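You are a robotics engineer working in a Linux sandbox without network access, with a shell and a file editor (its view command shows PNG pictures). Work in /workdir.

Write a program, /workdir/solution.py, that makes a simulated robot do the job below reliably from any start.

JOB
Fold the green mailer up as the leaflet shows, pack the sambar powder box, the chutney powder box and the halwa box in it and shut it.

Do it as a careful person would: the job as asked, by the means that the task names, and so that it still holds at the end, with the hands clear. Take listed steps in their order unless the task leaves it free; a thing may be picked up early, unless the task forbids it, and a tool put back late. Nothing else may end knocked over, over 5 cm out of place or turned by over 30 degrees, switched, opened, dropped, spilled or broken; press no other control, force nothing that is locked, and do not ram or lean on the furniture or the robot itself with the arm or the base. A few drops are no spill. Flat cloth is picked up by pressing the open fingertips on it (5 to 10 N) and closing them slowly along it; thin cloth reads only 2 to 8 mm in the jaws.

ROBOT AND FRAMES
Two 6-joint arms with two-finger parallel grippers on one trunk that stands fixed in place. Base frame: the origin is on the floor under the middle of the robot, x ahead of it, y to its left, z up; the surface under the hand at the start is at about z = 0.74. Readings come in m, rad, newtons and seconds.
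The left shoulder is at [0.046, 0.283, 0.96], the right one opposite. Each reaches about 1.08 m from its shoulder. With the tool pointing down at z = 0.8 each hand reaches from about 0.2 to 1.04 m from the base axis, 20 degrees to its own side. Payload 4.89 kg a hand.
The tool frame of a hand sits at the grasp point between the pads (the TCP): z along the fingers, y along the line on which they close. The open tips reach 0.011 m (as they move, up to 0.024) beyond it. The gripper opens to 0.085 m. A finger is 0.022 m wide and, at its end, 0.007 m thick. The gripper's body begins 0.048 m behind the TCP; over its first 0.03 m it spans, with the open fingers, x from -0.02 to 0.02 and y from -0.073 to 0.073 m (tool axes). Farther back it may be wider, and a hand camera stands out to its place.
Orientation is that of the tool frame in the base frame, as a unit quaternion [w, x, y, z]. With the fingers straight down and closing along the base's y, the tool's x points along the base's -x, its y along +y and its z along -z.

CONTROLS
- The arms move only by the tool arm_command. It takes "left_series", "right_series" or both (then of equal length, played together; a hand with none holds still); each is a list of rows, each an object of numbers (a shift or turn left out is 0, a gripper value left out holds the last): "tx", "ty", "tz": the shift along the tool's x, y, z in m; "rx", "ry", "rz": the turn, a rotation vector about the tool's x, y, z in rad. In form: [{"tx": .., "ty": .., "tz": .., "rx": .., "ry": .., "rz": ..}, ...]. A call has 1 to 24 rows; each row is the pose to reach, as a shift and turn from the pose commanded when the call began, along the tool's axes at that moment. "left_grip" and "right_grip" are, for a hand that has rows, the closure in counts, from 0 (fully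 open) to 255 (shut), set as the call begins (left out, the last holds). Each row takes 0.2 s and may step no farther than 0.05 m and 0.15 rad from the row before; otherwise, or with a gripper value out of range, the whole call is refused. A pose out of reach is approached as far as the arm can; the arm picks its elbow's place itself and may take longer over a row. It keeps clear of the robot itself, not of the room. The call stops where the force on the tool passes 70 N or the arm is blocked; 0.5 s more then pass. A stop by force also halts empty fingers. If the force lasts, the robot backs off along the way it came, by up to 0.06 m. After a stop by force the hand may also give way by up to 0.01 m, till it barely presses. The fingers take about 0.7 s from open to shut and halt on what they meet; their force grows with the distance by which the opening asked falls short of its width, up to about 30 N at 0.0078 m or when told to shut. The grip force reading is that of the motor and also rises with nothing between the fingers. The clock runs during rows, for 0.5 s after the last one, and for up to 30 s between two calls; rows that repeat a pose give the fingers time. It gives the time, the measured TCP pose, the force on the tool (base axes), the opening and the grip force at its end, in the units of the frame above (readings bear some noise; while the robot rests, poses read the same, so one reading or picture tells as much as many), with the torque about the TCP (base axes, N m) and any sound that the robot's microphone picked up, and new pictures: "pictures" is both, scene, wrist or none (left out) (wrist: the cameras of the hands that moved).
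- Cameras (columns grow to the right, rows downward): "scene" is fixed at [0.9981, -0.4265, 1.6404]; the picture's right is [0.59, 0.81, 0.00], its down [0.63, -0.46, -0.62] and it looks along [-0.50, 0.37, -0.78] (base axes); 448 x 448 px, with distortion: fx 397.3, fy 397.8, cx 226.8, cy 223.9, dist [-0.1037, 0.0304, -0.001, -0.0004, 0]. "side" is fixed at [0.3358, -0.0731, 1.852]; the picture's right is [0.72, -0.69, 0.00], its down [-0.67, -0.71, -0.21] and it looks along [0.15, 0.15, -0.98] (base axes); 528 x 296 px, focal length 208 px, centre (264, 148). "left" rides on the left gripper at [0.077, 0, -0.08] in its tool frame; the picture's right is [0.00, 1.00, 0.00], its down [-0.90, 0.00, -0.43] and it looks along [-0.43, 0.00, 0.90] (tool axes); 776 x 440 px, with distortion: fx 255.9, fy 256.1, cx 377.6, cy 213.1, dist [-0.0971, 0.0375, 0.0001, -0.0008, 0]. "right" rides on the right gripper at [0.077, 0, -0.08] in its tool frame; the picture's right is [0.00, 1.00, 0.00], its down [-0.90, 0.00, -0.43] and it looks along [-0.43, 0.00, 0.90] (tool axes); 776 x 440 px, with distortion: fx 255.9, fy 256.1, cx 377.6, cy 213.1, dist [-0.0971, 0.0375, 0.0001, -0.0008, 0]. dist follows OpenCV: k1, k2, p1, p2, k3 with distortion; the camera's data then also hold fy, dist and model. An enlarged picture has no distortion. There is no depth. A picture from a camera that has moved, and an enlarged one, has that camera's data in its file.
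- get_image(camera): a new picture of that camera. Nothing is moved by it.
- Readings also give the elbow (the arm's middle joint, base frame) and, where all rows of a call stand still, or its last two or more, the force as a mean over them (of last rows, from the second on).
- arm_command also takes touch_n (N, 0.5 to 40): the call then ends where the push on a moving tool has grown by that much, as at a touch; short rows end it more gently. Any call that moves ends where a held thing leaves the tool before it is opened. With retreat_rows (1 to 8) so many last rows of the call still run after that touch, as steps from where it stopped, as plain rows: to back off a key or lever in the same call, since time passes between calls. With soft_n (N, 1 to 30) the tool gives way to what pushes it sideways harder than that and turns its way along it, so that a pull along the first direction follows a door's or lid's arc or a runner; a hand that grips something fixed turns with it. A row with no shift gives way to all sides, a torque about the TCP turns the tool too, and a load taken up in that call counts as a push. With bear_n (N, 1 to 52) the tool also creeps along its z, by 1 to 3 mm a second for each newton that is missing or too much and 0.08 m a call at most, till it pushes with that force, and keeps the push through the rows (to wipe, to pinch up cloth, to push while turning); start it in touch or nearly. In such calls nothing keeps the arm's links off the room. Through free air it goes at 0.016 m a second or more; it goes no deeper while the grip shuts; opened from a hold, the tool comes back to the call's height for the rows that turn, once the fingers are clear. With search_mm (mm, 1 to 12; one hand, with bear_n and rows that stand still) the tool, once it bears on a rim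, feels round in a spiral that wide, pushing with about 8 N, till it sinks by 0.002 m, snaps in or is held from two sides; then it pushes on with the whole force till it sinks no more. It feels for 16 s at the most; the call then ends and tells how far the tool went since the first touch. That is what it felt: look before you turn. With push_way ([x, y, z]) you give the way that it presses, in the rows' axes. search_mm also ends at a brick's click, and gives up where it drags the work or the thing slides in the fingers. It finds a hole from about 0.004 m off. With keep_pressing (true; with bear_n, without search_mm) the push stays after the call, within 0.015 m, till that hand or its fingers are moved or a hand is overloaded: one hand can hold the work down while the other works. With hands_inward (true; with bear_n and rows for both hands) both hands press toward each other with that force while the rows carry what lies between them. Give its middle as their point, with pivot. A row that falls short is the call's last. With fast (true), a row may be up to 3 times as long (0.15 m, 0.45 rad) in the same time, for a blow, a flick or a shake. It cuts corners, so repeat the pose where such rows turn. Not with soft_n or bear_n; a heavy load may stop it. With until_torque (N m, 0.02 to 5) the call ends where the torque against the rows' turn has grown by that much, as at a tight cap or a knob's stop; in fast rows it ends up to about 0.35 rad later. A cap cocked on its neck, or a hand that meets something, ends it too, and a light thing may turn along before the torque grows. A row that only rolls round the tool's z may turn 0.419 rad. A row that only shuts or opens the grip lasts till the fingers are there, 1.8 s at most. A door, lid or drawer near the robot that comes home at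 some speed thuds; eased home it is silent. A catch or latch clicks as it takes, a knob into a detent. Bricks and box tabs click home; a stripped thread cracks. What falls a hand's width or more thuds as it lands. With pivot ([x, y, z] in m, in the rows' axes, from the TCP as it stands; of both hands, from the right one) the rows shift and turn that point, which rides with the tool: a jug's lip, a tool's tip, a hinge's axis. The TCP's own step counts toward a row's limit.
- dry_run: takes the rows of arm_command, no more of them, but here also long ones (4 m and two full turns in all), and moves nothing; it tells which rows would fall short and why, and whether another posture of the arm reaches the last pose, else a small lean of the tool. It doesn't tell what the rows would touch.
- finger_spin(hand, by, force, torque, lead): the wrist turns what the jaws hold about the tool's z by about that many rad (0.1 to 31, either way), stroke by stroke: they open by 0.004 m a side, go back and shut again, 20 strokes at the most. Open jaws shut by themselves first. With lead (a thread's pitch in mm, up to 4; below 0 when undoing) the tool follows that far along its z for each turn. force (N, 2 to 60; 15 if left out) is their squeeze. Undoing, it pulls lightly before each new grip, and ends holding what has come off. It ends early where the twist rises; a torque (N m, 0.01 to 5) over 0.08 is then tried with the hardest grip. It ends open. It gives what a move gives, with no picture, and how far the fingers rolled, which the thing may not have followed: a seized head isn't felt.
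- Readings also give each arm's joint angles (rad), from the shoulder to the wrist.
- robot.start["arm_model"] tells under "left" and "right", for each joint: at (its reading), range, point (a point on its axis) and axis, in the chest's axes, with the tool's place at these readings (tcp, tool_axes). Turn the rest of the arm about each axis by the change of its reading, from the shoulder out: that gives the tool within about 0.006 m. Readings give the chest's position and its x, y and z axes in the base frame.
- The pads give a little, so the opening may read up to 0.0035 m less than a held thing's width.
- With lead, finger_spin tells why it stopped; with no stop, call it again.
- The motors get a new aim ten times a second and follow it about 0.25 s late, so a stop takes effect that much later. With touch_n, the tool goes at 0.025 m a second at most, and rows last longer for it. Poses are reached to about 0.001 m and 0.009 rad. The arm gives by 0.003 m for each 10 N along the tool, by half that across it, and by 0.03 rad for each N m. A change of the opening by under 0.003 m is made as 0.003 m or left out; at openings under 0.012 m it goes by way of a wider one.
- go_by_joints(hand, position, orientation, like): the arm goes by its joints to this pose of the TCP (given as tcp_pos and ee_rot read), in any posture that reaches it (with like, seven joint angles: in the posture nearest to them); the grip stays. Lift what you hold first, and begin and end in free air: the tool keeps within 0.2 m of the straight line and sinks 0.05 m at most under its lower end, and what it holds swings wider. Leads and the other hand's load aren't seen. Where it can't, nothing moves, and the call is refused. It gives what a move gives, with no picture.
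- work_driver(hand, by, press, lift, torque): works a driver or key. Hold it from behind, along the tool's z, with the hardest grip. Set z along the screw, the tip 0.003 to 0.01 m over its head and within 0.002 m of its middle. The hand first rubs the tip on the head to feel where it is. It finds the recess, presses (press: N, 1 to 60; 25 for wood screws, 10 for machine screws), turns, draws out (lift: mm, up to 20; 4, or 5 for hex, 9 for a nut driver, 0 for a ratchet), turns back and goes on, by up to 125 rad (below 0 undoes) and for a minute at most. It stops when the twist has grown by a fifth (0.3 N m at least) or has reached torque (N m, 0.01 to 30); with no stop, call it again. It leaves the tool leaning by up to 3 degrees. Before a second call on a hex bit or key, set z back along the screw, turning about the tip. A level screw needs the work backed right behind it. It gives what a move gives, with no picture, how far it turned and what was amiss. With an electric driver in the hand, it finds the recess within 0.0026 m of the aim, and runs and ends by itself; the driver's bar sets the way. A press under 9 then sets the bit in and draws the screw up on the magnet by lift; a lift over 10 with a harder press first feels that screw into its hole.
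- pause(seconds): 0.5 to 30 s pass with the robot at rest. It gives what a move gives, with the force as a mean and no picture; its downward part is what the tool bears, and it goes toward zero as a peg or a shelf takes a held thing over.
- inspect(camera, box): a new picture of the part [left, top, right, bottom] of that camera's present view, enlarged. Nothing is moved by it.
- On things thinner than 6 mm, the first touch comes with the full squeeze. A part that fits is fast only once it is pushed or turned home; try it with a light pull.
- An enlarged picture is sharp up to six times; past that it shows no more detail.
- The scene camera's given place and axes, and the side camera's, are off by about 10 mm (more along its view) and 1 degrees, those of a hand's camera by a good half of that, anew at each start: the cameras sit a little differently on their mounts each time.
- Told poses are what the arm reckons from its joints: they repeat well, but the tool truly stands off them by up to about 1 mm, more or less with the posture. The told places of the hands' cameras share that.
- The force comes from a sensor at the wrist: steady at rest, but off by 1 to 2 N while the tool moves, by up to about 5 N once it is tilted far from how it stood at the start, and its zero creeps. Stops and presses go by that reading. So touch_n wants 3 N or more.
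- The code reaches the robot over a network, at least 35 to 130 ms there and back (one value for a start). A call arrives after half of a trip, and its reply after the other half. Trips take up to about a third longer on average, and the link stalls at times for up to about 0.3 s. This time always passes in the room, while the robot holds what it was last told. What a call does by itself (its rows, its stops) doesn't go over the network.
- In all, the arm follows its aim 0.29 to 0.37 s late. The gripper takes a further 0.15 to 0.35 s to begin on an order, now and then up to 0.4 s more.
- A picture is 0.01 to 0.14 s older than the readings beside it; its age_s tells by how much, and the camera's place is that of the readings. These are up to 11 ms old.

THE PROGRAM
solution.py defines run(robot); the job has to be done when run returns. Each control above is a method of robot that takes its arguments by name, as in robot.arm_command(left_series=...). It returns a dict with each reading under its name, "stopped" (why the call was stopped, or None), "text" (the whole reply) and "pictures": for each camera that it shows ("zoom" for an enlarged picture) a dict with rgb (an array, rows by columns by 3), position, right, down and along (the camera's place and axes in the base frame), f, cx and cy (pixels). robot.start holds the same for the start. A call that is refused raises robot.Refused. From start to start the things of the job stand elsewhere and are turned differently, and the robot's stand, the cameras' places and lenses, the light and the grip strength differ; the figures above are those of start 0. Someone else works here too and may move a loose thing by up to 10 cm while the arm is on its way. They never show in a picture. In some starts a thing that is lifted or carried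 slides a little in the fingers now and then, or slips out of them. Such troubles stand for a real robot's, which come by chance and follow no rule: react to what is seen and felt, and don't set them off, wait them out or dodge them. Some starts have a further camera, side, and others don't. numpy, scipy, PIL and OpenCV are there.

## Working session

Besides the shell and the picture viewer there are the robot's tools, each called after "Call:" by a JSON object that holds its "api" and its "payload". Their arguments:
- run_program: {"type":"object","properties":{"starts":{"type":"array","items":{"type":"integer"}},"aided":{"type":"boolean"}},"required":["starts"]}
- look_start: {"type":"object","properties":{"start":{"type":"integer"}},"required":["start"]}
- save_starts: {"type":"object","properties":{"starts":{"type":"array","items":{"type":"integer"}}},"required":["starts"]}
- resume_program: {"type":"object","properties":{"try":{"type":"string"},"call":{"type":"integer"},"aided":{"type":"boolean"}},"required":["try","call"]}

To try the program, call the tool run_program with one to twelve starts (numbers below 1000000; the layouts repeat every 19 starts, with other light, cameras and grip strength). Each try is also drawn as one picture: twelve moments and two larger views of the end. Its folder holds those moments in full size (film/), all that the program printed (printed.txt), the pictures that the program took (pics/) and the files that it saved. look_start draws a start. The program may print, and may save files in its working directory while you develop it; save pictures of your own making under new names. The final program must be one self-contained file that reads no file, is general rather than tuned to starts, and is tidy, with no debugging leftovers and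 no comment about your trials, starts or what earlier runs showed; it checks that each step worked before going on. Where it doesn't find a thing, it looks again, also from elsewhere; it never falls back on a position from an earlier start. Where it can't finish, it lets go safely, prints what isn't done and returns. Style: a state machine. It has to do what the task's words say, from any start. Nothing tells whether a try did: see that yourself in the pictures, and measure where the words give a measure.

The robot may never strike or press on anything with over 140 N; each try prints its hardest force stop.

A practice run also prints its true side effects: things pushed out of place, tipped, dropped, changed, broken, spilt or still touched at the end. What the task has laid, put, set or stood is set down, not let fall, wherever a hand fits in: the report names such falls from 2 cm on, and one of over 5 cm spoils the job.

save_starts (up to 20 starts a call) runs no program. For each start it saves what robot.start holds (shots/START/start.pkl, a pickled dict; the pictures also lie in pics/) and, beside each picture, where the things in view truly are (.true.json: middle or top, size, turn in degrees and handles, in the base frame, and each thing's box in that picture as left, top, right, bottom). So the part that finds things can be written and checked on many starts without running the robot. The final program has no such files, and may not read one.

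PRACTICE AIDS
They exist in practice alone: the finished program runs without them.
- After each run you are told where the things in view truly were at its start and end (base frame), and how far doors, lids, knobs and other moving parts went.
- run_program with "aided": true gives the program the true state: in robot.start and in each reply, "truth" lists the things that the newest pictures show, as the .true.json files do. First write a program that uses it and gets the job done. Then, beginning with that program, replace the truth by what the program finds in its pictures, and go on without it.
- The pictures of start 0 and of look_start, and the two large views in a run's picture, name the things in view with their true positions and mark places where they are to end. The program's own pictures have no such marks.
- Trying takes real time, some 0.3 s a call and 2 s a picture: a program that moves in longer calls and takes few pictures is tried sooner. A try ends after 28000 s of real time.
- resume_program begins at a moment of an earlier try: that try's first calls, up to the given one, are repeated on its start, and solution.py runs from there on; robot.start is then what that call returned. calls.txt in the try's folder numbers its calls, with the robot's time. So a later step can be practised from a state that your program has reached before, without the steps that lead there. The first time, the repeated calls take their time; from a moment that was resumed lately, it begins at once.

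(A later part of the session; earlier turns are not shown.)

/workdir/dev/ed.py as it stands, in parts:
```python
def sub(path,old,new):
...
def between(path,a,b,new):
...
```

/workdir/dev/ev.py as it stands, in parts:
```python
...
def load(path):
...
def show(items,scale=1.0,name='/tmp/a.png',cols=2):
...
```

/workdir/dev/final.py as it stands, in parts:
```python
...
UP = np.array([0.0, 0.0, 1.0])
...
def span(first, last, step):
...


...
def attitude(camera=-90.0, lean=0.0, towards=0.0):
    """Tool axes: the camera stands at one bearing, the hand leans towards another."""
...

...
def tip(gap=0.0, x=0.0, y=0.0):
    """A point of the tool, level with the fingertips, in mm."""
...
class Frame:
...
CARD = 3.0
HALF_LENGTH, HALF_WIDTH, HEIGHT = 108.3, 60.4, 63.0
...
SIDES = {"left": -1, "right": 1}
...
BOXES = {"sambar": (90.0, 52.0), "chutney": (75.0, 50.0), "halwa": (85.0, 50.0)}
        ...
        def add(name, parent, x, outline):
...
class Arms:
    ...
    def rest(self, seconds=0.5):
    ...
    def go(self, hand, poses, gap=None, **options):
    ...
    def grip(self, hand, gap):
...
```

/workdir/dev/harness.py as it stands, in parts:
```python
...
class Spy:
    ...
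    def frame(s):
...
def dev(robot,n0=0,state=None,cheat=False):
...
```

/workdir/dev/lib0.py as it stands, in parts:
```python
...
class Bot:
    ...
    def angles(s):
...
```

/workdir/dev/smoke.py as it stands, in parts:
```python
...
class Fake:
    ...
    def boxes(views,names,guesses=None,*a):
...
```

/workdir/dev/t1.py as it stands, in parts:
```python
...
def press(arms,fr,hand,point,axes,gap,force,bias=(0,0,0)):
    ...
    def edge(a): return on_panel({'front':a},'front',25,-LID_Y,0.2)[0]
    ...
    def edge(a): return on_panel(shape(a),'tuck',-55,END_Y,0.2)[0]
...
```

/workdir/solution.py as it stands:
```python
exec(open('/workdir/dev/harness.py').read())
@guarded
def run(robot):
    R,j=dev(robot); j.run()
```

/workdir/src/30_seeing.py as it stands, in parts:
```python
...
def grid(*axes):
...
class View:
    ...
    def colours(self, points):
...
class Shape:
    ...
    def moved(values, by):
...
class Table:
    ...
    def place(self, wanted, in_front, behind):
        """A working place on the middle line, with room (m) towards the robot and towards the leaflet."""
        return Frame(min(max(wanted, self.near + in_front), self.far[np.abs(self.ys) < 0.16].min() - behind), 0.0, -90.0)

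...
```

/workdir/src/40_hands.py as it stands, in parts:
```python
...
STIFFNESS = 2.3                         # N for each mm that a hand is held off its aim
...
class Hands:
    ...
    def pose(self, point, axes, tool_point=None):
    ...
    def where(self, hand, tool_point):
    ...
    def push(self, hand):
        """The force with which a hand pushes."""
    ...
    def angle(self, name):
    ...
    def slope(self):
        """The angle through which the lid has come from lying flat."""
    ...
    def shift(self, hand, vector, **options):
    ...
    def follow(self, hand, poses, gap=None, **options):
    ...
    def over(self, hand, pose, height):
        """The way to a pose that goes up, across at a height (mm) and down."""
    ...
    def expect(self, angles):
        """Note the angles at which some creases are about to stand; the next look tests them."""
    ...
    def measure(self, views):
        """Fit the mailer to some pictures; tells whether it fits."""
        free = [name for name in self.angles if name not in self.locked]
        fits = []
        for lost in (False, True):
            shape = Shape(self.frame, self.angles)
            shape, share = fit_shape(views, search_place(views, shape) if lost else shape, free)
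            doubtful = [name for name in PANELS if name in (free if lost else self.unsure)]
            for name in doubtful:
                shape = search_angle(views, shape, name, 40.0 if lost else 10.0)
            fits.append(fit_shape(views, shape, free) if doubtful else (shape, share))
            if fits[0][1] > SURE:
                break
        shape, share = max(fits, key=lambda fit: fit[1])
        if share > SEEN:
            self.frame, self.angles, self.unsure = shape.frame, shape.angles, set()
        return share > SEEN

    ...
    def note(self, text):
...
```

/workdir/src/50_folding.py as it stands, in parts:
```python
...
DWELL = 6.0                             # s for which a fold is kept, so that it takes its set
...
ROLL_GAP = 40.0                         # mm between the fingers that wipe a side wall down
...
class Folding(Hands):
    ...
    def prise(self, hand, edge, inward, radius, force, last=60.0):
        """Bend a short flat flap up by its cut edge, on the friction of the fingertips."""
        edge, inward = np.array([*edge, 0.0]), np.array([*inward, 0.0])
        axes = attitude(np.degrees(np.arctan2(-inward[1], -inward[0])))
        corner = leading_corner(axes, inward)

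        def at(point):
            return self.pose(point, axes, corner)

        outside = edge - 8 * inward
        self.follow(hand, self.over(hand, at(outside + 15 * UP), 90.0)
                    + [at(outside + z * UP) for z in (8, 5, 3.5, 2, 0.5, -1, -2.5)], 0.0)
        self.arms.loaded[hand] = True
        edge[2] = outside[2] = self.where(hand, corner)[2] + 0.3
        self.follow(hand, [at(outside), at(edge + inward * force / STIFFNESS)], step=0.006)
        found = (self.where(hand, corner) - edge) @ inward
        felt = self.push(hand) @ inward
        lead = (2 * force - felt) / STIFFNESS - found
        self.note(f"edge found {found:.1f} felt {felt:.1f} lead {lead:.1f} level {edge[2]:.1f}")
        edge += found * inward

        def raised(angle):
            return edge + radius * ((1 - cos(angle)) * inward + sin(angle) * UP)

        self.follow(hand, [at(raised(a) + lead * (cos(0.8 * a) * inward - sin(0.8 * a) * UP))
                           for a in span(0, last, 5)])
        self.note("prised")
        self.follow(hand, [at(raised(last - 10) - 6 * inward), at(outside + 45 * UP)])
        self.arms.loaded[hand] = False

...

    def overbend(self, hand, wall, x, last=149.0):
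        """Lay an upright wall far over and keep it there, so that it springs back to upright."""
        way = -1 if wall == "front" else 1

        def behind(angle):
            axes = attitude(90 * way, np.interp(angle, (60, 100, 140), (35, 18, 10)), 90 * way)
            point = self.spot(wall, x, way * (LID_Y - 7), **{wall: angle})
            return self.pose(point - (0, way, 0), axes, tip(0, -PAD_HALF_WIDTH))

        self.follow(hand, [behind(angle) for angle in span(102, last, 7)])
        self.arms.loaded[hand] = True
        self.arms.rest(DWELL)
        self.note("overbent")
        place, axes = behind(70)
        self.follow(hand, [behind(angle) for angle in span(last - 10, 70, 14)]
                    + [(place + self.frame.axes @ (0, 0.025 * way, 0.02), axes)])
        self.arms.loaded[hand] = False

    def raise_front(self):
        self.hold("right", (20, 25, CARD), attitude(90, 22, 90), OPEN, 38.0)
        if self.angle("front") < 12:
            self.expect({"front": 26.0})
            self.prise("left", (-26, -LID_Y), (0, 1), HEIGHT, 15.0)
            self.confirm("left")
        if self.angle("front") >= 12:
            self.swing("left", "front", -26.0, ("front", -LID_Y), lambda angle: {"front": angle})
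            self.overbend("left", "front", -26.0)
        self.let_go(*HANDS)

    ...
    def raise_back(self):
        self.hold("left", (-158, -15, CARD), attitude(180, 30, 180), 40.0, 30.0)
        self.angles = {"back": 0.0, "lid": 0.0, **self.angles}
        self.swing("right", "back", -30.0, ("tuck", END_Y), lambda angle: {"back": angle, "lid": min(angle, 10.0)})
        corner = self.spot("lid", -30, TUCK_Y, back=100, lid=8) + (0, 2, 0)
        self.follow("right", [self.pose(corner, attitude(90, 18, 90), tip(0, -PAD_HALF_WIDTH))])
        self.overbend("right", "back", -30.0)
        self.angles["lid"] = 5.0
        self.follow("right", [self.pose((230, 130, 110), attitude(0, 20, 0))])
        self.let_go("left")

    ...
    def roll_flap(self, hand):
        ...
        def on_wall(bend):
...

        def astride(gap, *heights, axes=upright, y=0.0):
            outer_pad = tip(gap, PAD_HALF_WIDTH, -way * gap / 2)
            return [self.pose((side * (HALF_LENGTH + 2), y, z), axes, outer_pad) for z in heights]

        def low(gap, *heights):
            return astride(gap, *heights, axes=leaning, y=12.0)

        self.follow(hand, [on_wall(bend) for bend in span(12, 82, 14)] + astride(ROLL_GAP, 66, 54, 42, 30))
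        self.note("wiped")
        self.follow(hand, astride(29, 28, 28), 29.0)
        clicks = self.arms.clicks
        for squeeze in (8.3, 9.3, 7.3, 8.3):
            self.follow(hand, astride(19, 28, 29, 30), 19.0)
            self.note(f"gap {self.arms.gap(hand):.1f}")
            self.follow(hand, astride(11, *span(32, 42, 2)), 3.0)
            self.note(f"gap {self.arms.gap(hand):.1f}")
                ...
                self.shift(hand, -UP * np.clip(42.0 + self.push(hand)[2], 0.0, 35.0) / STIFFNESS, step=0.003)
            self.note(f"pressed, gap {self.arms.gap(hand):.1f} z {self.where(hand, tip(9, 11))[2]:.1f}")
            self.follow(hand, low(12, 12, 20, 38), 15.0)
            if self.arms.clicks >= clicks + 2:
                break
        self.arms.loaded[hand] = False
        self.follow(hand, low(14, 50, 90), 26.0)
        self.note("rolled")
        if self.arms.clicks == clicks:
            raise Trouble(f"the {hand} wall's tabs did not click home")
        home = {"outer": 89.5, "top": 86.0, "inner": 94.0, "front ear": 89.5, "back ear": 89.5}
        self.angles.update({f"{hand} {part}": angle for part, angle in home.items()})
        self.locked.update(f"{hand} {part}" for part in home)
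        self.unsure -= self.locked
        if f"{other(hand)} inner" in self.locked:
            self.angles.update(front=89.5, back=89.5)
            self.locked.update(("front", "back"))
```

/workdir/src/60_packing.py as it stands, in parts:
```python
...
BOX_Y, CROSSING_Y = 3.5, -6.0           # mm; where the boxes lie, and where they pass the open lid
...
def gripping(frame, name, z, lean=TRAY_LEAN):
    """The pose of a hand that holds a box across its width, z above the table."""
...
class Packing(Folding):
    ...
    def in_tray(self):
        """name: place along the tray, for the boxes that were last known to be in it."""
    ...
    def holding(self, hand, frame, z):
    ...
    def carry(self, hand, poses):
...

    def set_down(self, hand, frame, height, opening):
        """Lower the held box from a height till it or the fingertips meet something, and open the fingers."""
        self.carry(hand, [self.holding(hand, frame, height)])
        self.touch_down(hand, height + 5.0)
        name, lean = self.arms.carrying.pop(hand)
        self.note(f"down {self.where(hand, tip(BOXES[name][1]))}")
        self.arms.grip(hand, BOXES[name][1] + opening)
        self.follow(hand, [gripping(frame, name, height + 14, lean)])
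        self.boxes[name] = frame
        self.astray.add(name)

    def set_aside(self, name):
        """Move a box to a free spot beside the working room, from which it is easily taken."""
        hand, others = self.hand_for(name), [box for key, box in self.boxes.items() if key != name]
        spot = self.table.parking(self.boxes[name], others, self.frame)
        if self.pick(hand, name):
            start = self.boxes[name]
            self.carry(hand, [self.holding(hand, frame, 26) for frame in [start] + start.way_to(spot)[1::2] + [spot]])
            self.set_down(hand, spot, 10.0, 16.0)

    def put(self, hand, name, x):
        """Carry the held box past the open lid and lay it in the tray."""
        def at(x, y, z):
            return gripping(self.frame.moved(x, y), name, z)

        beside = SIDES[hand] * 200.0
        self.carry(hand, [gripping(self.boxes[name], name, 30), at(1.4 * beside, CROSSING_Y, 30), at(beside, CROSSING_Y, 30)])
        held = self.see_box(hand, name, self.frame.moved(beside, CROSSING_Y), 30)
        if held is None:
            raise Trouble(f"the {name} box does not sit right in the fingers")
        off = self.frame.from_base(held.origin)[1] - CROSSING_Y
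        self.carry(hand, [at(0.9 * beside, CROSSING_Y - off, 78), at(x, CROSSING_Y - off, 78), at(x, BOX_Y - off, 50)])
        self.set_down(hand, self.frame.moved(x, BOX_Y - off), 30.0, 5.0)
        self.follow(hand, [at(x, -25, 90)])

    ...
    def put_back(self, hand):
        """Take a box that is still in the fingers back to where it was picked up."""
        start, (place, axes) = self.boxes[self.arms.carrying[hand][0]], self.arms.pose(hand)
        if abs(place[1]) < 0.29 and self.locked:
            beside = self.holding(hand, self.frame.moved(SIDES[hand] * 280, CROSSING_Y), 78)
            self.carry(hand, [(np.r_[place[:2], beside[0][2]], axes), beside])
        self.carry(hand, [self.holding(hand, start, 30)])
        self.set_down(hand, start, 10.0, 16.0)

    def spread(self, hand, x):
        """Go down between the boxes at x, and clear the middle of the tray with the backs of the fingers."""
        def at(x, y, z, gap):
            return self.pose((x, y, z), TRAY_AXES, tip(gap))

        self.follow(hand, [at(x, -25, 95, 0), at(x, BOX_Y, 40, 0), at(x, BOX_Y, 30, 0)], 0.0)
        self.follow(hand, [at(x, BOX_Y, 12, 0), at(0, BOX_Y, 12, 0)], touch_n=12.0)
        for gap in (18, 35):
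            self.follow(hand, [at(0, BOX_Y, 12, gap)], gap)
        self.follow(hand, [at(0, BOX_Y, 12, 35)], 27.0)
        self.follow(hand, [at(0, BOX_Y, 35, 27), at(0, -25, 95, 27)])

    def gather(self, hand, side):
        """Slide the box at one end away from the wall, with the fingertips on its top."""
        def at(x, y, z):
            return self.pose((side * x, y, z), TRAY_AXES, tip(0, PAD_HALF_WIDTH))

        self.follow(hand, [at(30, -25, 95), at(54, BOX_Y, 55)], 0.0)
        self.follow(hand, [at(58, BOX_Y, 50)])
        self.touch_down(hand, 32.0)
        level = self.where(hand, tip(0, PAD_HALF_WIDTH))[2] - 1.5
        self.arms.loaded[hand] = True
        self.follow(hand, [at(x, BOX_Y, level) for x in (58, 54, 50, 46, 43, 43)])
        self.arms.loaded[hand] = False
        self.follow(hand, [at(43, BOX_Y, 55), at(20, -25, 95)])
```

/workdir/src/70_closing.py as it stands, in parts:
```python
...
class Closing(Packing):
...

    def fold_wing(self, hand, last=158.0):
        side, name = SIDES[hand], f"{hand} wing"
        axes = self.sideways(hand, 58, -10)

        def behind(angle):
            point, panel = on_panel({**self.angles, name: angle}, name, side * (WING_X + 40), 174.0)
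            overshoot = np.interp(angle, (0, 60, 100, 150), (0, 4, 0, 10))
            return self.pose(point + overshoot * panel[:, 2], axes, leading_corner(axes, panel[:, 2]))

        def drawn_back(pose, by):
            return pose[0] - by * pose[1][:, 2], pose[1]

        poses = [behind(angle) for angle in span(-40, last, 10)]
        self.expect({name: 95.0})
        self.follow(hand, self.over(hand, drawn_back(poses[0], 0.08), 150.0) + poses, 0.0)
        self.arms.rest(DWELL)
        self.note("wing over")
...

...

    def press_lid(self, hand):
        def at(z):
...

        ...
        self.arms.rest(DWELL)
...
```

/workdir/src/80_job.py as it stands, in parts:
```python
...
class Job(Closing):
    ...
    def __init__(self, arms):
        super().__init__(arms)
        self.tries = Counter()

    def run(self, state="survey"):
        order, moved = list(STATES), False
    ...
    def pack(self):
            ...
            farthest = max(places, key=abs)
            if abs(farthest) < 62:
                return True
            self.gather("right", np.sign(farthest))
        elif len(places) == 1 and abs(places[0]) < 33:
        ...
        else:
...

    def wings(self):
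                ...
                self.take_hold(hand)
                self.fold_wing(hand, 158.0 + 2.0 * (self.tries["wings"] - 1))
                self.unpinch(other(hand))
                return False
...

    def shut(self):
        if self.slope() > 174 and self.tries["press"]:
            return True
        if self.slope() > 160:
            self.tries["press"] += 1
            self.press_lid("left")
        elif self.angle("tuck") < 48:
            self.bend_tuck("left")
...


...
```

View /tmp/a.png

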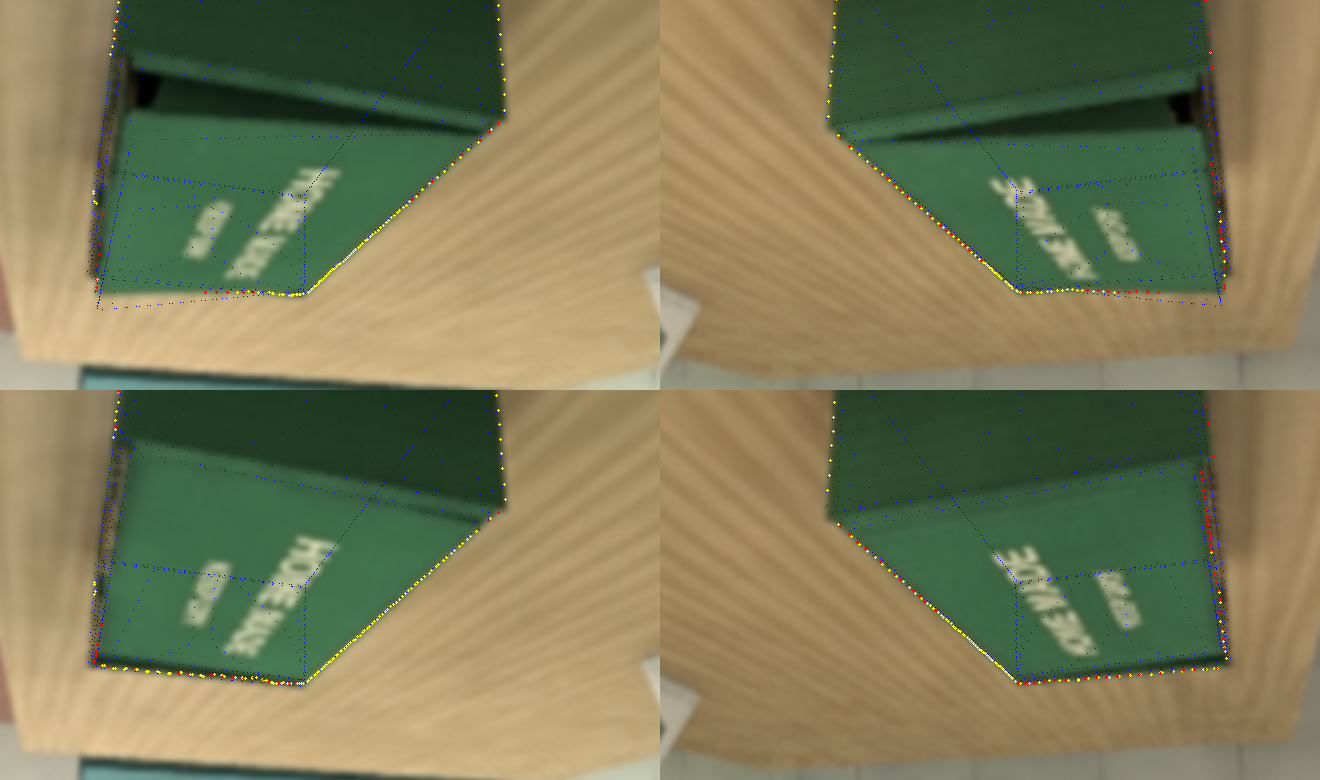

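```bash
cd /workdir && for s in 8 13; do grep -A32 "== sides" runs/048_start$s/log.txt | grep "upright\|wiped\|gap\|rolled\|click\|squared" | cut -c1-175 | head -26; echo; done
```

```text
[251] squared | L[-0.3  0.1 -0.5] R[ 1.4 -0.2  1.7] | d[-1.1  0.1] 0.1 t0 | back=83 front=90
[257] upright | L[-0.7 -0.9 -0.6] R[ 1.1  0.1 -0.4] | d[-2.   0.1] 0.5 t0 | back=80 front=90 RI=5 RO=90 RT=6
[258] wiped | L[-0.1  0.1 -0.1] R[-0.5  0.3  1.8] | d[-1.9  0.2] 0.6 t0 | back=81 front=90 RBE=92 RI=74 RO=90 RT=67
[260] gap 17.5 | L[ 1.8 -0.6  0.7] R[-1.6  0.4 -0.6] | d[-1.  -0.5] 0.2 t0 | back=81 front=90 RI=103 RO=89 RT=64
[261] gap 9.7 | L[-0.7 -1.   6.8] R[ 0.3  1.2 -8.1] | d[0.6 0.4] -0.2 t3 | back=82 front=91 LO=2 RI=116 RO=90 RT=63
[263] gap 9.2 | L[ 3.   0.9 -1.9] R[-0.5  1.4 13.9] | d[-0.9 -0.2] -0.1 t0 | back=83 front=90 RI=116 RO=90 RT=64
[264] pressed, gap 9.7 z 8.2 | L[ 3.4  1.8 -3. ] R[-0.5 -1.3 41.5] | d[-0.8 -0.2] -0.0 t0 | back=83 front=90 RI=102 RO=90 RT=78
  ~~ call 265 heard: click, click
[266] rolled | L[ 0.5 -0.6 -0.3] R[ 0.8  0.  -1.8] | d[-1.3 -0.3] 0.3 t1 | front=90 lid=5 RI=100 RO=90 RT=79
[284] upright | L[-1.4 -0.1 -0.6] R[ 0.8 -0.1 -0.4] | d[-1.1  0.8] 0.1 t0 | front=90 LI=6 LO=90 LT=7 RI=100 RO=90 RT=79
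[285] wiped | L[ 0.1 -0.5  2.4] R[ 0.2  0.1 -1.1] | d[-0.9  1. ] 0.2 t0 | front=90 LI=37 LO=90 LT=99 RI=100 RO=90 RT=79
[287] gap 21.9 | L[ 1.  0. -1.] R[-0.9 -0.6  0.9] | d[-1.3  0.8] 0.3 t0 | front=90 LI=63 LO=89 LT=98 RI=100 RO=90 RT=79
[288] gap 9.7 | L[-3.2 -0.  -5.4] R[ 3.3 -1.   4.4] | d[-0.4  0.7] -0.2 t3 | front=91 LI=110 LO=90 LT=70 RI=101 RO=90 RT=78
  ~~ call 290 heard: click, click
[290] gap 9.7 | L[-3.  -2.3 17.3] R[-0.8  1.   0. ] | d[-0.3  1. ] -0.2 t0 | front=90 LI=100 LO=90 LT=80 RI=101 RO=90 RT=78
[291] pressed, gap 9.7 z 9.5 | L[-4.3 -2.3 40.3] R[-0.1  1.3 -0.3] | d[-0.3  0.9] -0.2 t0 | front=90 LI=90 LO=90 LT=91 RI=101 RO=90 RT=78
[293] rolled | L[ 0.4 -0.5 -1.7] R[ 0.2 -0.3  1.4] | d[-0.8  0.8] -0.2 t1 | front=90 LI=89 LO=90 LT=90 RI=101 RO=90 RT=78

[210] squared | L[-0.5  0.2  0.8] R[-1.9  2.4  3. ] | d[1.1 0.6] -0.2 t0 | back=84 front=90
[216] upright | L[-1.  -0.7 -0.3] R[ 1.9 -0.3  0.7] | d[0.3 0.4] 0.0 t0 | back=81 front=90 RI=6 RO=90 RT=7
[217] wiped | L[-1.1  0.  -0.6] R[ 1.7 -1.6  4.6] | d[0.3 0.8] 0.2 t0 | back=82 front=90 RI=79 RO=90 RT=60
[219] gap 19.1 | L[-2.1  0.4  0.7] R[ 1.6 -0.4  0.1] | d[0.5 0.8] 0.3 t0 | back=82 front=90 RI=107 RO=90 RT=58
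[220] gap 9.2 | L[-4.2 -1.   8.4] R[ 3.9 -0.4 -8.2] | d[1.3 0.9] 0.0 t3 | back=82 front=91 RI=121 RO=90 RT=58
[223] gap 9.6 | L[-0.3  1.2  0.5] R[ 0.3 -4.5 21. ] | d[0.2 0.2] 0.4 t0 | back=83 front=90 RI=116 RO=90 RT=64
[224] pressed, gap 9.6 z 9.9 | L[0.  1.6 0.5] R[ 2.4 -6.2 41.1] | d[0.1 0.3] 0.4 t0 | back=83 front=90 RI=108 RO=90 RT=72
[226] gap 20.1 | L[-1.4 -0.9 -0.1] R[ 1.7 -0.  -0.4] | d[ 0.4 -0.5] -0.0 t0 | back=83 front=90 RI=108 RO=89 RT=56
[227] gap 9.2 | L[-3.4 -2.2  7.8] R[ 4.1  1.2 -8.4] | d[1.3 0.4] -0.4 t3 | back=83 front=91 RI=121 RO=90 RT=59
[230] gap 9.6 | L[-0.6 -0.1 -0.3] R[ 0.9 -2.5 20.9] | d[-0.1  0.3] 0.4 t0 | back=83 front=90 RI=111 RO=90 RT=69
  ~~ call 231 heard: click, click
[231] pressed, gap 9.6 z 9.0 | L[ 0.   0.1 -0.5] R[ 1.4 -1.9 39.5] | d[-0.2  0.4] 0.4 t0 | back=84 front=90 RI=100 RO=90 RT=80
[233] rolled | L[0.1 0.1 0. ] R[-1.2 -2.8  0.6] | d[-0.2  0.2] 0.4 t0 | front=90 lid=5 RI=98 RO=90 RT=82
[251] upright | L[-2.2 -0.4  0.3] R[1.6 0.4 0. ] | d[1.  0.6] 0.1 t0 | front=90 LI=6 LO=90 LT=6 RI=98 RO=90 RT=81
[252] wiped | L[-0.5 -0.4  4.1] R[ 0.8 -0.1 -0.3] | d[0.9 0.5] 0.1 t0 | front=90 LI=37 LO=90 LT=99 RI=98 RO=90 RT=81
[254] gap 21.5 | L[ 3.1 -1.2 -0.7] R[-2.9 -0.4  0.9] | d[-0.6  0.3] 0.4 t1 | front=90 LI=64 LO=89 LT=97 RI=98 RO=90 RT=81
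[255] gap 9.6 | L[-1.6  0.1 -7.9] R[ 0.7 -1.5  7.2] | d[-0.1  0.3] 0.3 t3 | front=91 LI=110 LO=90 LT=71 RI=98 RO=90 RT=81
[257] gap 9.6 | L[-0.2 -4.6 16.3] R[-1.8 -0.5  1.8] | d[ 0.8 -0.8] 0.3 t0 | front=90 LI=100 LO=90 LT=80 RI=98 RO=90 RT=81
  ~~ call 258 heard: click, click
[258] pressed, gap 9.6 z 9.8 | L[-3.1 -5.4 42.4] R[-1.5  0.1 -0.9] | d[ 0.8 -0.8] 0.3 t0 | front=90 LI=95 LO=90 LT=85 RI=98 RO=90 RT=81
[260] rolled | L[-1.4 -2.5 -1. ] R[ 1.  -0.9  0.9] | d[1.5 0.1] -0.1 t0 | front=90 LI=94 LO=90 LT=86 RI=98 RO=90 RT=81
```

```bash
cd /workdir && grep -A8 "== front" runs/048_start8/log.txt | cut -c1-175 | head -36; echo; grep -A40 "== sides" runs/048_start2/log.txt | grep "wiped\|pressed\|rolled\|click\|squared" | cut -c1-165 | head -16; grep -h "slid\|== align" -A1 runs/048_start12/log.txt | grep -v "^--\|==" | cut -c1-120
```

```text
== front at call 72, 110 s
[79] look1  q0.97 0.523 0.007 -91 err[-1.5 -1.2] 0.2 
[81] edge found -7.2 felt 38.1 lead 3.7 level -2.2 | L[  1.7 -38.1   9.4] R[ 1.2 -0.1 34.5] | d[-1.5  0.3] 0.3 t0 | 
[82] prised | L[-0.4 -0.5  0.5] R[ 1.7 -2.2 36.4] | d[-1.5  0.3] 0.3 t0 | 
[86] look1  q0.96 0.522 0.007 -91 err[-1.4 -0.8] 0.2 front=2(0)
[91] look2  q0.97 0.521 0.007 -91 err[-1.3  0.3] 0.2 front=1
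== front at call 91, 144 s
[98] look1  q0.98 0.522 0.007 -91 err[-1.6 -1. ] 0.2 front=2(0)
[100] edge found -7.4 felt 37.2 lead 4.2 level -1.3 | L[  1.7 -37.2   6.7] R[ 1.3  1.  33.7] | d[-1.5  0.3] 0.3 t0 | 
[101] prised | L[ 0.1 -0.3  0. ] R[ 1.7 -0.7 35.3] | d[-1.5  0.3] 0.3 t0 | 
[105] look1  q0.97 0.523 0.007 -91 err[-1.4 -1.1] 0.3 front=2(0)
[110] look2  q0.98 0.521 0.007 -91 err[-1.2 -0. ] 0.3 front=2(0)
== front at call 110, 177 s
[118] look1  q0.97 0.523 0.007 -91 err[-1.4 -1.2] 0.3 front=2(0)
[120] edge found 1.3 felt 18.8 lead 3.6 level 0.6 | L[ -0.8 -18.8   5.7] R[ 0.2  2.3 34.6] | d[-1.2  0.4] 0.2 t0 | 
[121] prised | L[ -4.5 -12.   12.4] R[-0.2  3.4 34.6] | d[-1.4  1. ] -0.0 t0 | front=61
[125] look1  q0.97 0.523 0.007 -91 err[-1.3 -0.8] 0.2 front=28
[127] swung | L[-0.2 -6.1 -1.6] R[-0.1  2.7 35. ] | d[-1.4  0.9] -0.1 t0 | front=106
[129] overbent | L[-1.6 -6.8  6.3] R[-0.1  2.8 34.8] | d[-1.4  1. ] -0.0 t0 | front=145 LFE=-24 RFE=-24
[136] look2  q0.92 0.522 0.007 -91 err[-1.3  0.3] 0.4 front=86
== front at call 136, 231 s
== back at call 136, 231 s
[139] pinched 2.7 | L[-0.6 -0.3  0.4] R[ 0.5 -0.8 -0.6] | d[-1.1 -0. ] 0.2 t0 | front=90
[146] look2  q0.81 0.469 0.000 -90 err[-1.2  0.4] 0.3 front=92(85)
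== back at call 146, 245 s
[153] look1  q0.76 0.469 -0.001 -90 err[-1.8  1.1] 0.3 front=92(85)
[156] edge found 0.1 felt 15.9 lead 5.2 level -0.6 | L[-0.8 -3.8 34.9] R[-0.4 15.9  0.5] | d[-1.9  0. ] 0.1 t0 | front=85
[157] prised | L[-0.3 -4.1 34.7] R[ 1.1 10.1  7.1] | d[-1.9 -0.1] 0.1 t0 | front=85 tuck=55
[163] look2  q0.78 0.469 0.001 -90 err[-1.1 -0. ] 0.4 front=92(85) tuck=23?

[242] squared | L[ 0.3 -0.7  1. ] R[-0.7 -0.9  0.3] | d[0.2 1.6] 0.4 t0 | back=85 front=90 RBE=85
[249] wiped | L[ 0.7 -0.5  0.1] R[-0.5  0.1  2.1] | d[-0.5  1.5] 0.5 t0 | back=82 front=90 RI=76 RO=90 RT=64
[255] pressed, gap 9.6 z 11.3 | L[ 2.1  0.9 -2.1] R[ 1.  0. 44.] | d[0.1 1. ] 0.1 t0 | back=83 front=90 RI=111 RO=90 RT=69
  ~~ call 261 heard: click, click
[261] pressed, gap 10.0 z 8.4 | L[ 1.2 -0.2  0.3] R[-1.6  0.6 40.5] | d[-0.3  0.6] -0.2 t0 | back=83 front=90 RI=100 RO=90 RT=80
[263] rolled | L[ 0.2 -0.3  0.1] R[-0.1  0.2 -0.6] | d[-0.2  0.9] 0.0 t0 | front=90 lid=2 RI=98 RO=90 RT=81
[282] wiped | L[0.4 0.1 3.8] R[-0.6 -0.9 -0.4] | d[0.1 0. ] 0.1 t0 | front=90 LI=38 LO=90 LT=99 RI=98 RO=90 RT=81
[288] pressed, gap 10.4 z 9.7 | L[-1.  -1.2 44.2] R[-1.4  0.7 -0.2] | d[-0.1 -0.4] 0.3 t0 | front=90 LI=109 LO=90 LT=70 RI=98 RO=90 RT=81
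[294] pressed, gap 11.2 z 9.9 | L[-4.  -2.7 42.5] R[-1.7  2.1 -2.5] | d[ 0.1 -0.3] 0.2 t0 | front=90 LI=108 LO=90 LT=70 RI=98 RO=90 RT=81
  ~~ call 299 heard: click, click
[300] pressed, gap 9.6 z 8.0 | L[-0.7 -2.  40.6] R[-1.8  0.3 -0.9] | d[0.2 0.1] 0.0 t0 | front=90 LI=86 LO=90 LT=94 RI=98 RO=90 RT=81
[302] rolled | L[-0.9 -0.4  1.3] R[ 0.4 -0.8 -0.2] | d[0.6 0.1] -0.0 t0 | front=90 LI=86 LO=90 LT=93 RI=98 RO=90 RT=81
[17] slid | L[-3.6  3.6  9. ] R[ 2.7 -3.6  8.6] | d[ 9.6 -4. ] -7.9 t0 | 
[22] look2  q0.98 0.591 -0.044 17 err[ 0.1 -0.5] 0.1 
[26] slid | L[-5.7  1.6 11.8] R[ 4.1 -1.  10.7] | d[20.7 -0.7] 5.5 t0 | 
[31] look2  q0.92 0.563 -0.054 -13 err[ 0.3 -0.5] 0.1 
[35] slid | L[-3.3 -0.7  8.6] R[ 3.  -0.4  9.7] | d[11.2  4.9] -4.9 t0 | 
[40] look2  q0.94 0.532 -0.036 -56 err[ 0.4 -0.8] 0.0 
[44] slid | L[-0.3 -4.9 10.1] R[2.2 3.7 7.8] | d[ 6.  -7.6] 0.2 t0 | 
[49] look2  q0.97 0.503 -0.005 -90 err[ 0.5 -0.8] -0.0 
```

```bash
cd /workdir && grep -h surveyed runs/04[568]*/log.txt | cut -c1-70; cat > /tmp/e6.py <<'EOF'
exec(open('/workdir/dev/ev.py').read())
ims=[]
d,views,j=load('/workdir/runs/048_start8/look091.pkl')
st=pickle.load(open('/workdir/runs/048_start8/state091.pkl','rb'))['table']
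cells=grid(np.arange(0.95,0.2,-0.002),np.arange(0.5,-0.5,-0.002),[TABLE_Z])[:,:,0]
for v in views:
    im=v.colours(cells).astype(np.uint8).copy(); r=int((0.95-st['near'])/0.002); im[r,::4]=(255,0,0)
    for x in (0.3,0.4,0.5): im[int((0.95-x)/0.002),:20]=(0,0,255)
    ims.append(im)
ims.append(cv2.resize((st['top'][::-1,::-1]*255).astype(np.uint8),(500,375),interpolation=0)[...,None].repeat(3,2))
show(ims,cols=3)
EOF
python /tmp/e6.py
```

```text
[12] surveyed 0.96 near 0.340 far 0.845 turning 0.589 | L[-1.2 -0.6  1
[12] surveyed 0.96 near 0.290 far 0.790 turning 0.545 | L[ 0.4 -0.2  0
[12] surveyed 0.96 near 0.240 far 0.780 turning 0.515 | L[ 0.3 -0.3 -0
[12] surveyed 0.96 near 0.240 far 0.745 turning 0.489 | L[0.1 1.  0.4]
[12] surveyed 0.95 near 0.290 far 0.790 turning 0.545 | L[ 0.4 -0.3  0
[12] surveyed 0.96 near 0.240 far 0.780 turning 0.515 | L[ 0.3 -0.3 -0
[12] surveyed 0.97 near 0.240 far 0.745 turning 0.489 | L[-0.5  1.4  0
[12] surveyed 0.97 near 0.195 far 0.730 turning 0.460 | L[-0.5  0.3  0
[12] surveyed 0.95 near 0.340 far 0.825 turning 0.562 | L[-0.4 -0.4 -1
[12] surveyed 0.97 near 0.340 far 0.865 turning 0.600 | L[-0.1  1.9  0
[12] surveyed 0.97 near 0.240 far 0.760 turning 0.501 | L[0.8 0.4 1.6]
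[12] surveyed 0.96 near 0.340 far 0.870 turning 0.615 | L[-1.4  0.8  0
[12] surveyed 0.96 near 0.340 far 0.875 turning 0.604 | L[-1.   0.1  0
[12] surveyed 0.97 near 0.385 far 0.835 turning 0.595 | L[ 0.2 -0.9 -0
```

View /tmp/a.png

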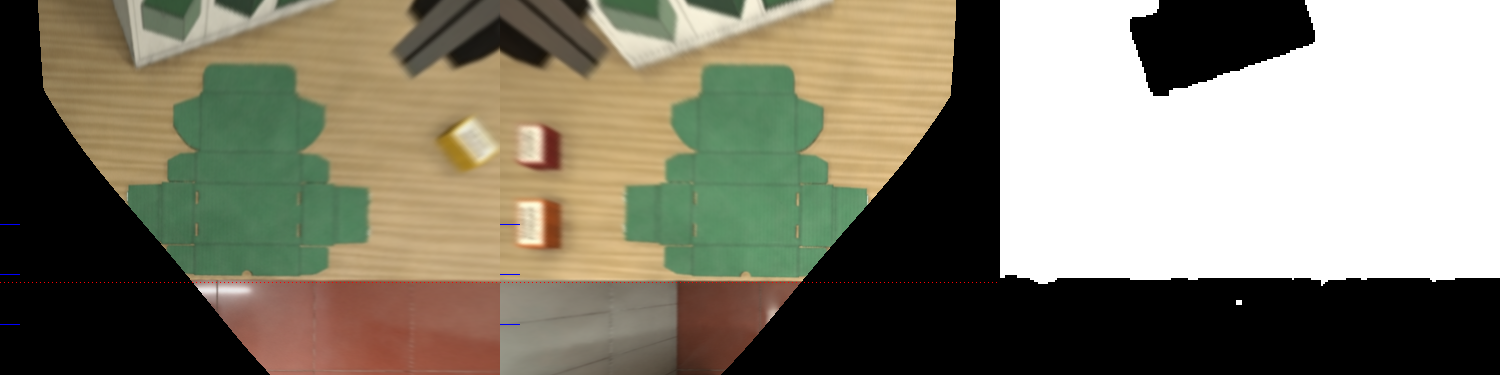

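```bash
cd /workdir && cat > /tmp/p4.py <<'EOF'
import sys; sys.path.insert(0,'/workdir/dev')
from ed import *
Fo='src/50_folding.py'
sub(Fo,'''(8, 5, 3.5, 2, 0.5, -1, -2.5)], 0.0)
        self.arms.loaded[hand] = True
        edge[2] = outside[2] = self.where(hand, corner)[2] + 0.3
        self.follow(hand, [at(outside), at(edge + inward * force / STIFFNESS)], step=0.006)
''','''(8, 5, 3.5, 2, 0.5, -1, -2.5, -4)], 0.0)
        self.arms.loaded[hand] = True
        level = self.where(hand, corner)[2]
        beyond_table = level < -2.5
        edge[2] = outside[2] = 0.8 if beyond_table else level + 0.4
        self.follow(hand, [at(outside)] * 2 + [at(edge + inward * force / STIFFNESS)], step=0.006)
''')
sub(Fo,'''                    + [(place + self.frame.axes @ (0, 0.025 * way, 0.02), axes)])
        self.arms.loaded[hand] = False
''','''                    + [(place + self.frame.axes @ (0, 0.025 * way, 0.02), axes)])
        self.arms.loaded[hand] = False
        self.angles.update({f"{side} {wall} ear": -10.0 for side in SIDES})
''')
sub(Fo,'def overbend(self, hand, wall, x, last=149.0):','def overbend(self, hand, wall, x, last):')
sub(Fo,'self.overbend("left", "front", -26.0)','self.overbend("left", "front", -26.0, 149.0)')
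sub(Fo,'self.overbend("right", "back", -30.0)','self.overbend("right", "back", -30.0, 157.0)')
between(Fo,'        self.follow(hand, [on_wall(bend)','        self.arms.loaded[hand] = False\n        self.follow(hand, low(14, 50, 90)','''        def press(*squeezes):
            clicks = self.arms.clicks
            self.follow(hand, low(10, 15, 15, 15, 11, 7, 4), squeezes[0])
            for squeeze in squeezes:
                if self.arms.gap(hand) < 12.0 and self.arms.clicks < clicks + 2:
                    self.shift(hand, -UP * np.clip(44.0 + self.push(hand)[2], -5.0, 35.0) / STIFFNESS, gap=squeeze, step=0.003)
                    self.arms.rest()
                    self.note(f"pressed, gap {self.arms.gap(hand):.1f} z {self.where(hand, tip(9, 11))[2]:.1f} squeeze {squeeze}")
            self.follow(hand, low(12, 12, 20), 15.0)

        self.follow(hand, [on_wall(bend) for bend in span(12, 82, 14)] + astride(ROLL_GAP, 66, 54, 42, 30))
        self.note("wiped")
        self.follow(hand, astride(29, 28, 28), 29.0)
        goal = self.arms.clicks + 2
        for squeeze in (8.3, 9.3, 7.3) * 2:
            self.follow(hand, astride(19, 28, 29, 30), 19.0)
            self.follow(hand, astride(11, *span(32, 42, 2)), 3.0)
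            self.follow(hand, astride(12, 40, 38) + low(12, 34, 22, 15), 12.5)
            press(squeeze, 3.0, 9.3)
            if self.arms.clicks >= goal:
                press(9.3)
                break
            self.follow(hand, low(12, 38))
''')
sub(Fo,'if self.arms.clicks == clicks:','if self.arms.clicks < goal - 1:')
sub('src/30_seeing.py','np.abs(self.ys) < 0.16].min()','np.abs(self.ys) < 0.12].min()')
sub('src/40_hands.py','''        shape, share = max(fits, key=lambda fit: fit[1])
''','''        shape, share = fits[-1] if fits[-1][1] > fits[0][1] + 0.08 else fits[0]
''')
P='src/60_packing.py'
between(P,'    def set_down','    def set_aside','''    def set_down(self, hand, frame, height=10.0, lowest=-5.0, opening=16.0):
        """Lower the held box from a height till it stands or can go no lower, and open the fingers."""
        self.carry(hand, [self.holding(hand, frame, height)])
        self.arms.go(hand, [self.holding(hand, frame, lowest)], touch_n=4.0)
        name, lean = self.arms.carrying.pop(hand)
        self.note(f"down {self.where(hand, tip(BOXES[name][1]))}")
        self.arms.grip(hand, BOXES[name][1] + opening)
        self.follow(hand, [gripping(frame, name, height + 14, lean)])
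        self.boxes[name] = frame
        self.astray.add(name)

''')
sub(P,'self.set_down(hand, spot, 10.0, 16.0)','self.set_down(hand, spot)')
sub(P,'self.set_down(hand, start, 10.0, 16.0)','self.set_down(hand, start)')
sub(P,'''        self.set_down(hand, self.frame.moved(x, BOX_Y - off), 30.0, 5.0)
''','''        between_two = len(self.in_tray()) == 2      # the fingers then stay above the neighbours
        self.set_down(hand, self.frame.moved(x, BOX_Y - off), 30.0, CARD + (12.0 if between_two else -5.0), 5.0)
''')
between(P,'        self.follow(hand, [at(x, BOX_Y, 12, 0)','    def gather','''        self.follow(hand, [at(x, BOX_Y, 17, 0), at(0, BOX_Y, 17, 0)], touch_n=14.0)
        for gap in (18, 37):
            self.follow(hand, [at(0, BOX_Y, 17, gap)], gap)
        self.follow(hand, [at(0, BOX_Y, 17, 37)], 29.0)
        self.follow(hand, [at(0, BOX_Y, 35, 29), at(0, -25, 95, 29)])

''')
C='src/70_closing.py'
between(C,'    def press_lid',None,'''    def press_lid(self, hand, force):
        """Press on the lid's front edge; tells whether it went right down."""
        def at(z):
            return self.pose((0, -38, z), attitude(-90))

        self.follow(hand, self.over(hand, at(105), 170.0) + [at(95)], 0.0)
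        self.expect({"lid": 181.0 - self.angle("back"), "tuck": 89.0})
        self.arms.go(hand, [at(HEIGHT - 1.5)], touch_n=force)
        self.arms.rest(DWELL)
        level = self.where(hand, tip())[2]
        self.note(f"pressed to {level:.1f}")
        self.follow(hand, [at(level + 12), at(130)])
        return level < HEIGHT + 4
''')
sub(C,'def fold_wing(self, hand, last=158.0):','def fold_wing(self, hand, last):')
J='src/80_job.py'
sub(J,'''                self.fold_wing(hand, 158.0 + 2.0 * (self.tries["wings"] - 1))
''','''                self.fold_wing(hand, 157.0 + 3.0 * self.tries[f"{hand} wing"])
                self.tries[f"{hand} wing"] += 1
''')
sub(J,'''        if self.slope() > 174 and self.tries["press"]:
            return True
        if self.slope() > 160:
            self.tries["press"] += 1
            self.press_lid("left")
''','''        if self.slope() > 174 and self.pressed_home:
            return True
        if self.slope() > 160:
            self.pressed_home = self.press_lid("left", min(16.0 + 8.0 * self.tries["press"], 40.0))
            self.tries["press"] += 1
''')
sub(J,'''        self.tries = Counter()
''','''        self.tries = Counter()
        self.pressed_home = False
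''')
sub(J,'''            if abs(farthest) < 62:
                return True
''','''            if abs(farthest) < 63 or self.tries["gather"] == 4:
                return True
            self.tries["gather"] += 1
''')
EOF
python /tmp/p4.py && python dev/smoke.py 3 && grep "^==" runs/048_start2/log.txt | tr '\n' ' ' | sed 's/== //g; s/ at call//g' | cut -c1-700; cat > dev/t5.py <<'EOF'
@guarded
def run(robot):
    R,j=dev(robot,154,'048_start2'); j.stop=('pack',); j.angles.update({'left front ear':-10.,'right front ear':-10.,'front':85.}); j.run(j.first)
EOF
bash dev/mk.sh t5
```

```text
1571 lines; longest 132
The mailer is folded, packed and shut.
429 calls 612 s
The mailer is folded, packed and shut. | The mailer is folded, packed and shut. | The mailer is folded, packed and shut. | survey 0, 0 s clear 12, 13 s clear 29, 37 s clear 50, 65 s clear 71, 94 s align 75, 101 s align 84, 119 s align 93, 135 s align 102, 152 s front 102, 152 s front 127, 206 s back 127, 206 s back 137, 219 s back 154, 251 s back 174, 292 s ears 174, 292 s ears 183, 312 s ears 192, 331 s ears 213, 389 s ears 233, 438 s sides 233, 438 s sides 269, 504 s sides 308, 566 s pack 308, 566 s pack 329, 591 s pack 354, 623 s pack 368, 646 s pack 393, 678 s wings 397, 686 s wings 413, 720 s wings 429, 751 s shut 429, 751 s shut 437, 771 s shut 449, 794 s shut 457, 818 s 
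```

```bash
cd /workdir && ls && ls dev && wc -l src/*.py && cat dev/t5.py && cat dev/t4.py && cat dev/mk.sh && cat dev/out.sh
```

```text
dev
pics
runs
shots
solution.py
src
start0
__pycache__
build.py
cam.py
ed.py
ev.py
final.py
harness.py
lib0.py
mk.sh
off.py
out.sh
show.py
smoke.py
sum.py
t1.py
t2.py
t3.py
t4.py
t5.py
   18 src/00_head.py
  163 src/10_geometry.py
  133 src/20_arms.py
  360 src/30_seeing.py
  186 src/40_hands.py
  258 src/50_folding.py
  186 src/60_packing.py
   93 src/70_closing.py
  185 src/80_job.py
 1582 total
@guarded
def run(robot):
    R,j=dev(robot,154,'048_start2'); j.stop=('pack',); j.angles.update({'left front ear':-10.,'right front ear':-10.,'front':85.}); j.run(j.first)
@guarded
def run(robot):
    R,j=dev(robot); j.run()
#!/bin/bash
cat > /workdir/solution.py <<EOT
exec(open('/workdir/dev/harness.py').read())
$(cat /workdir/dev/$1.py)
EOT
#!/bin/bash
d=$(ls -d /workdir/runs/${3:-}* | tail -1); echo $d; cut -c1-${2:-200} $d/log.txt | head -${1:-120}
```

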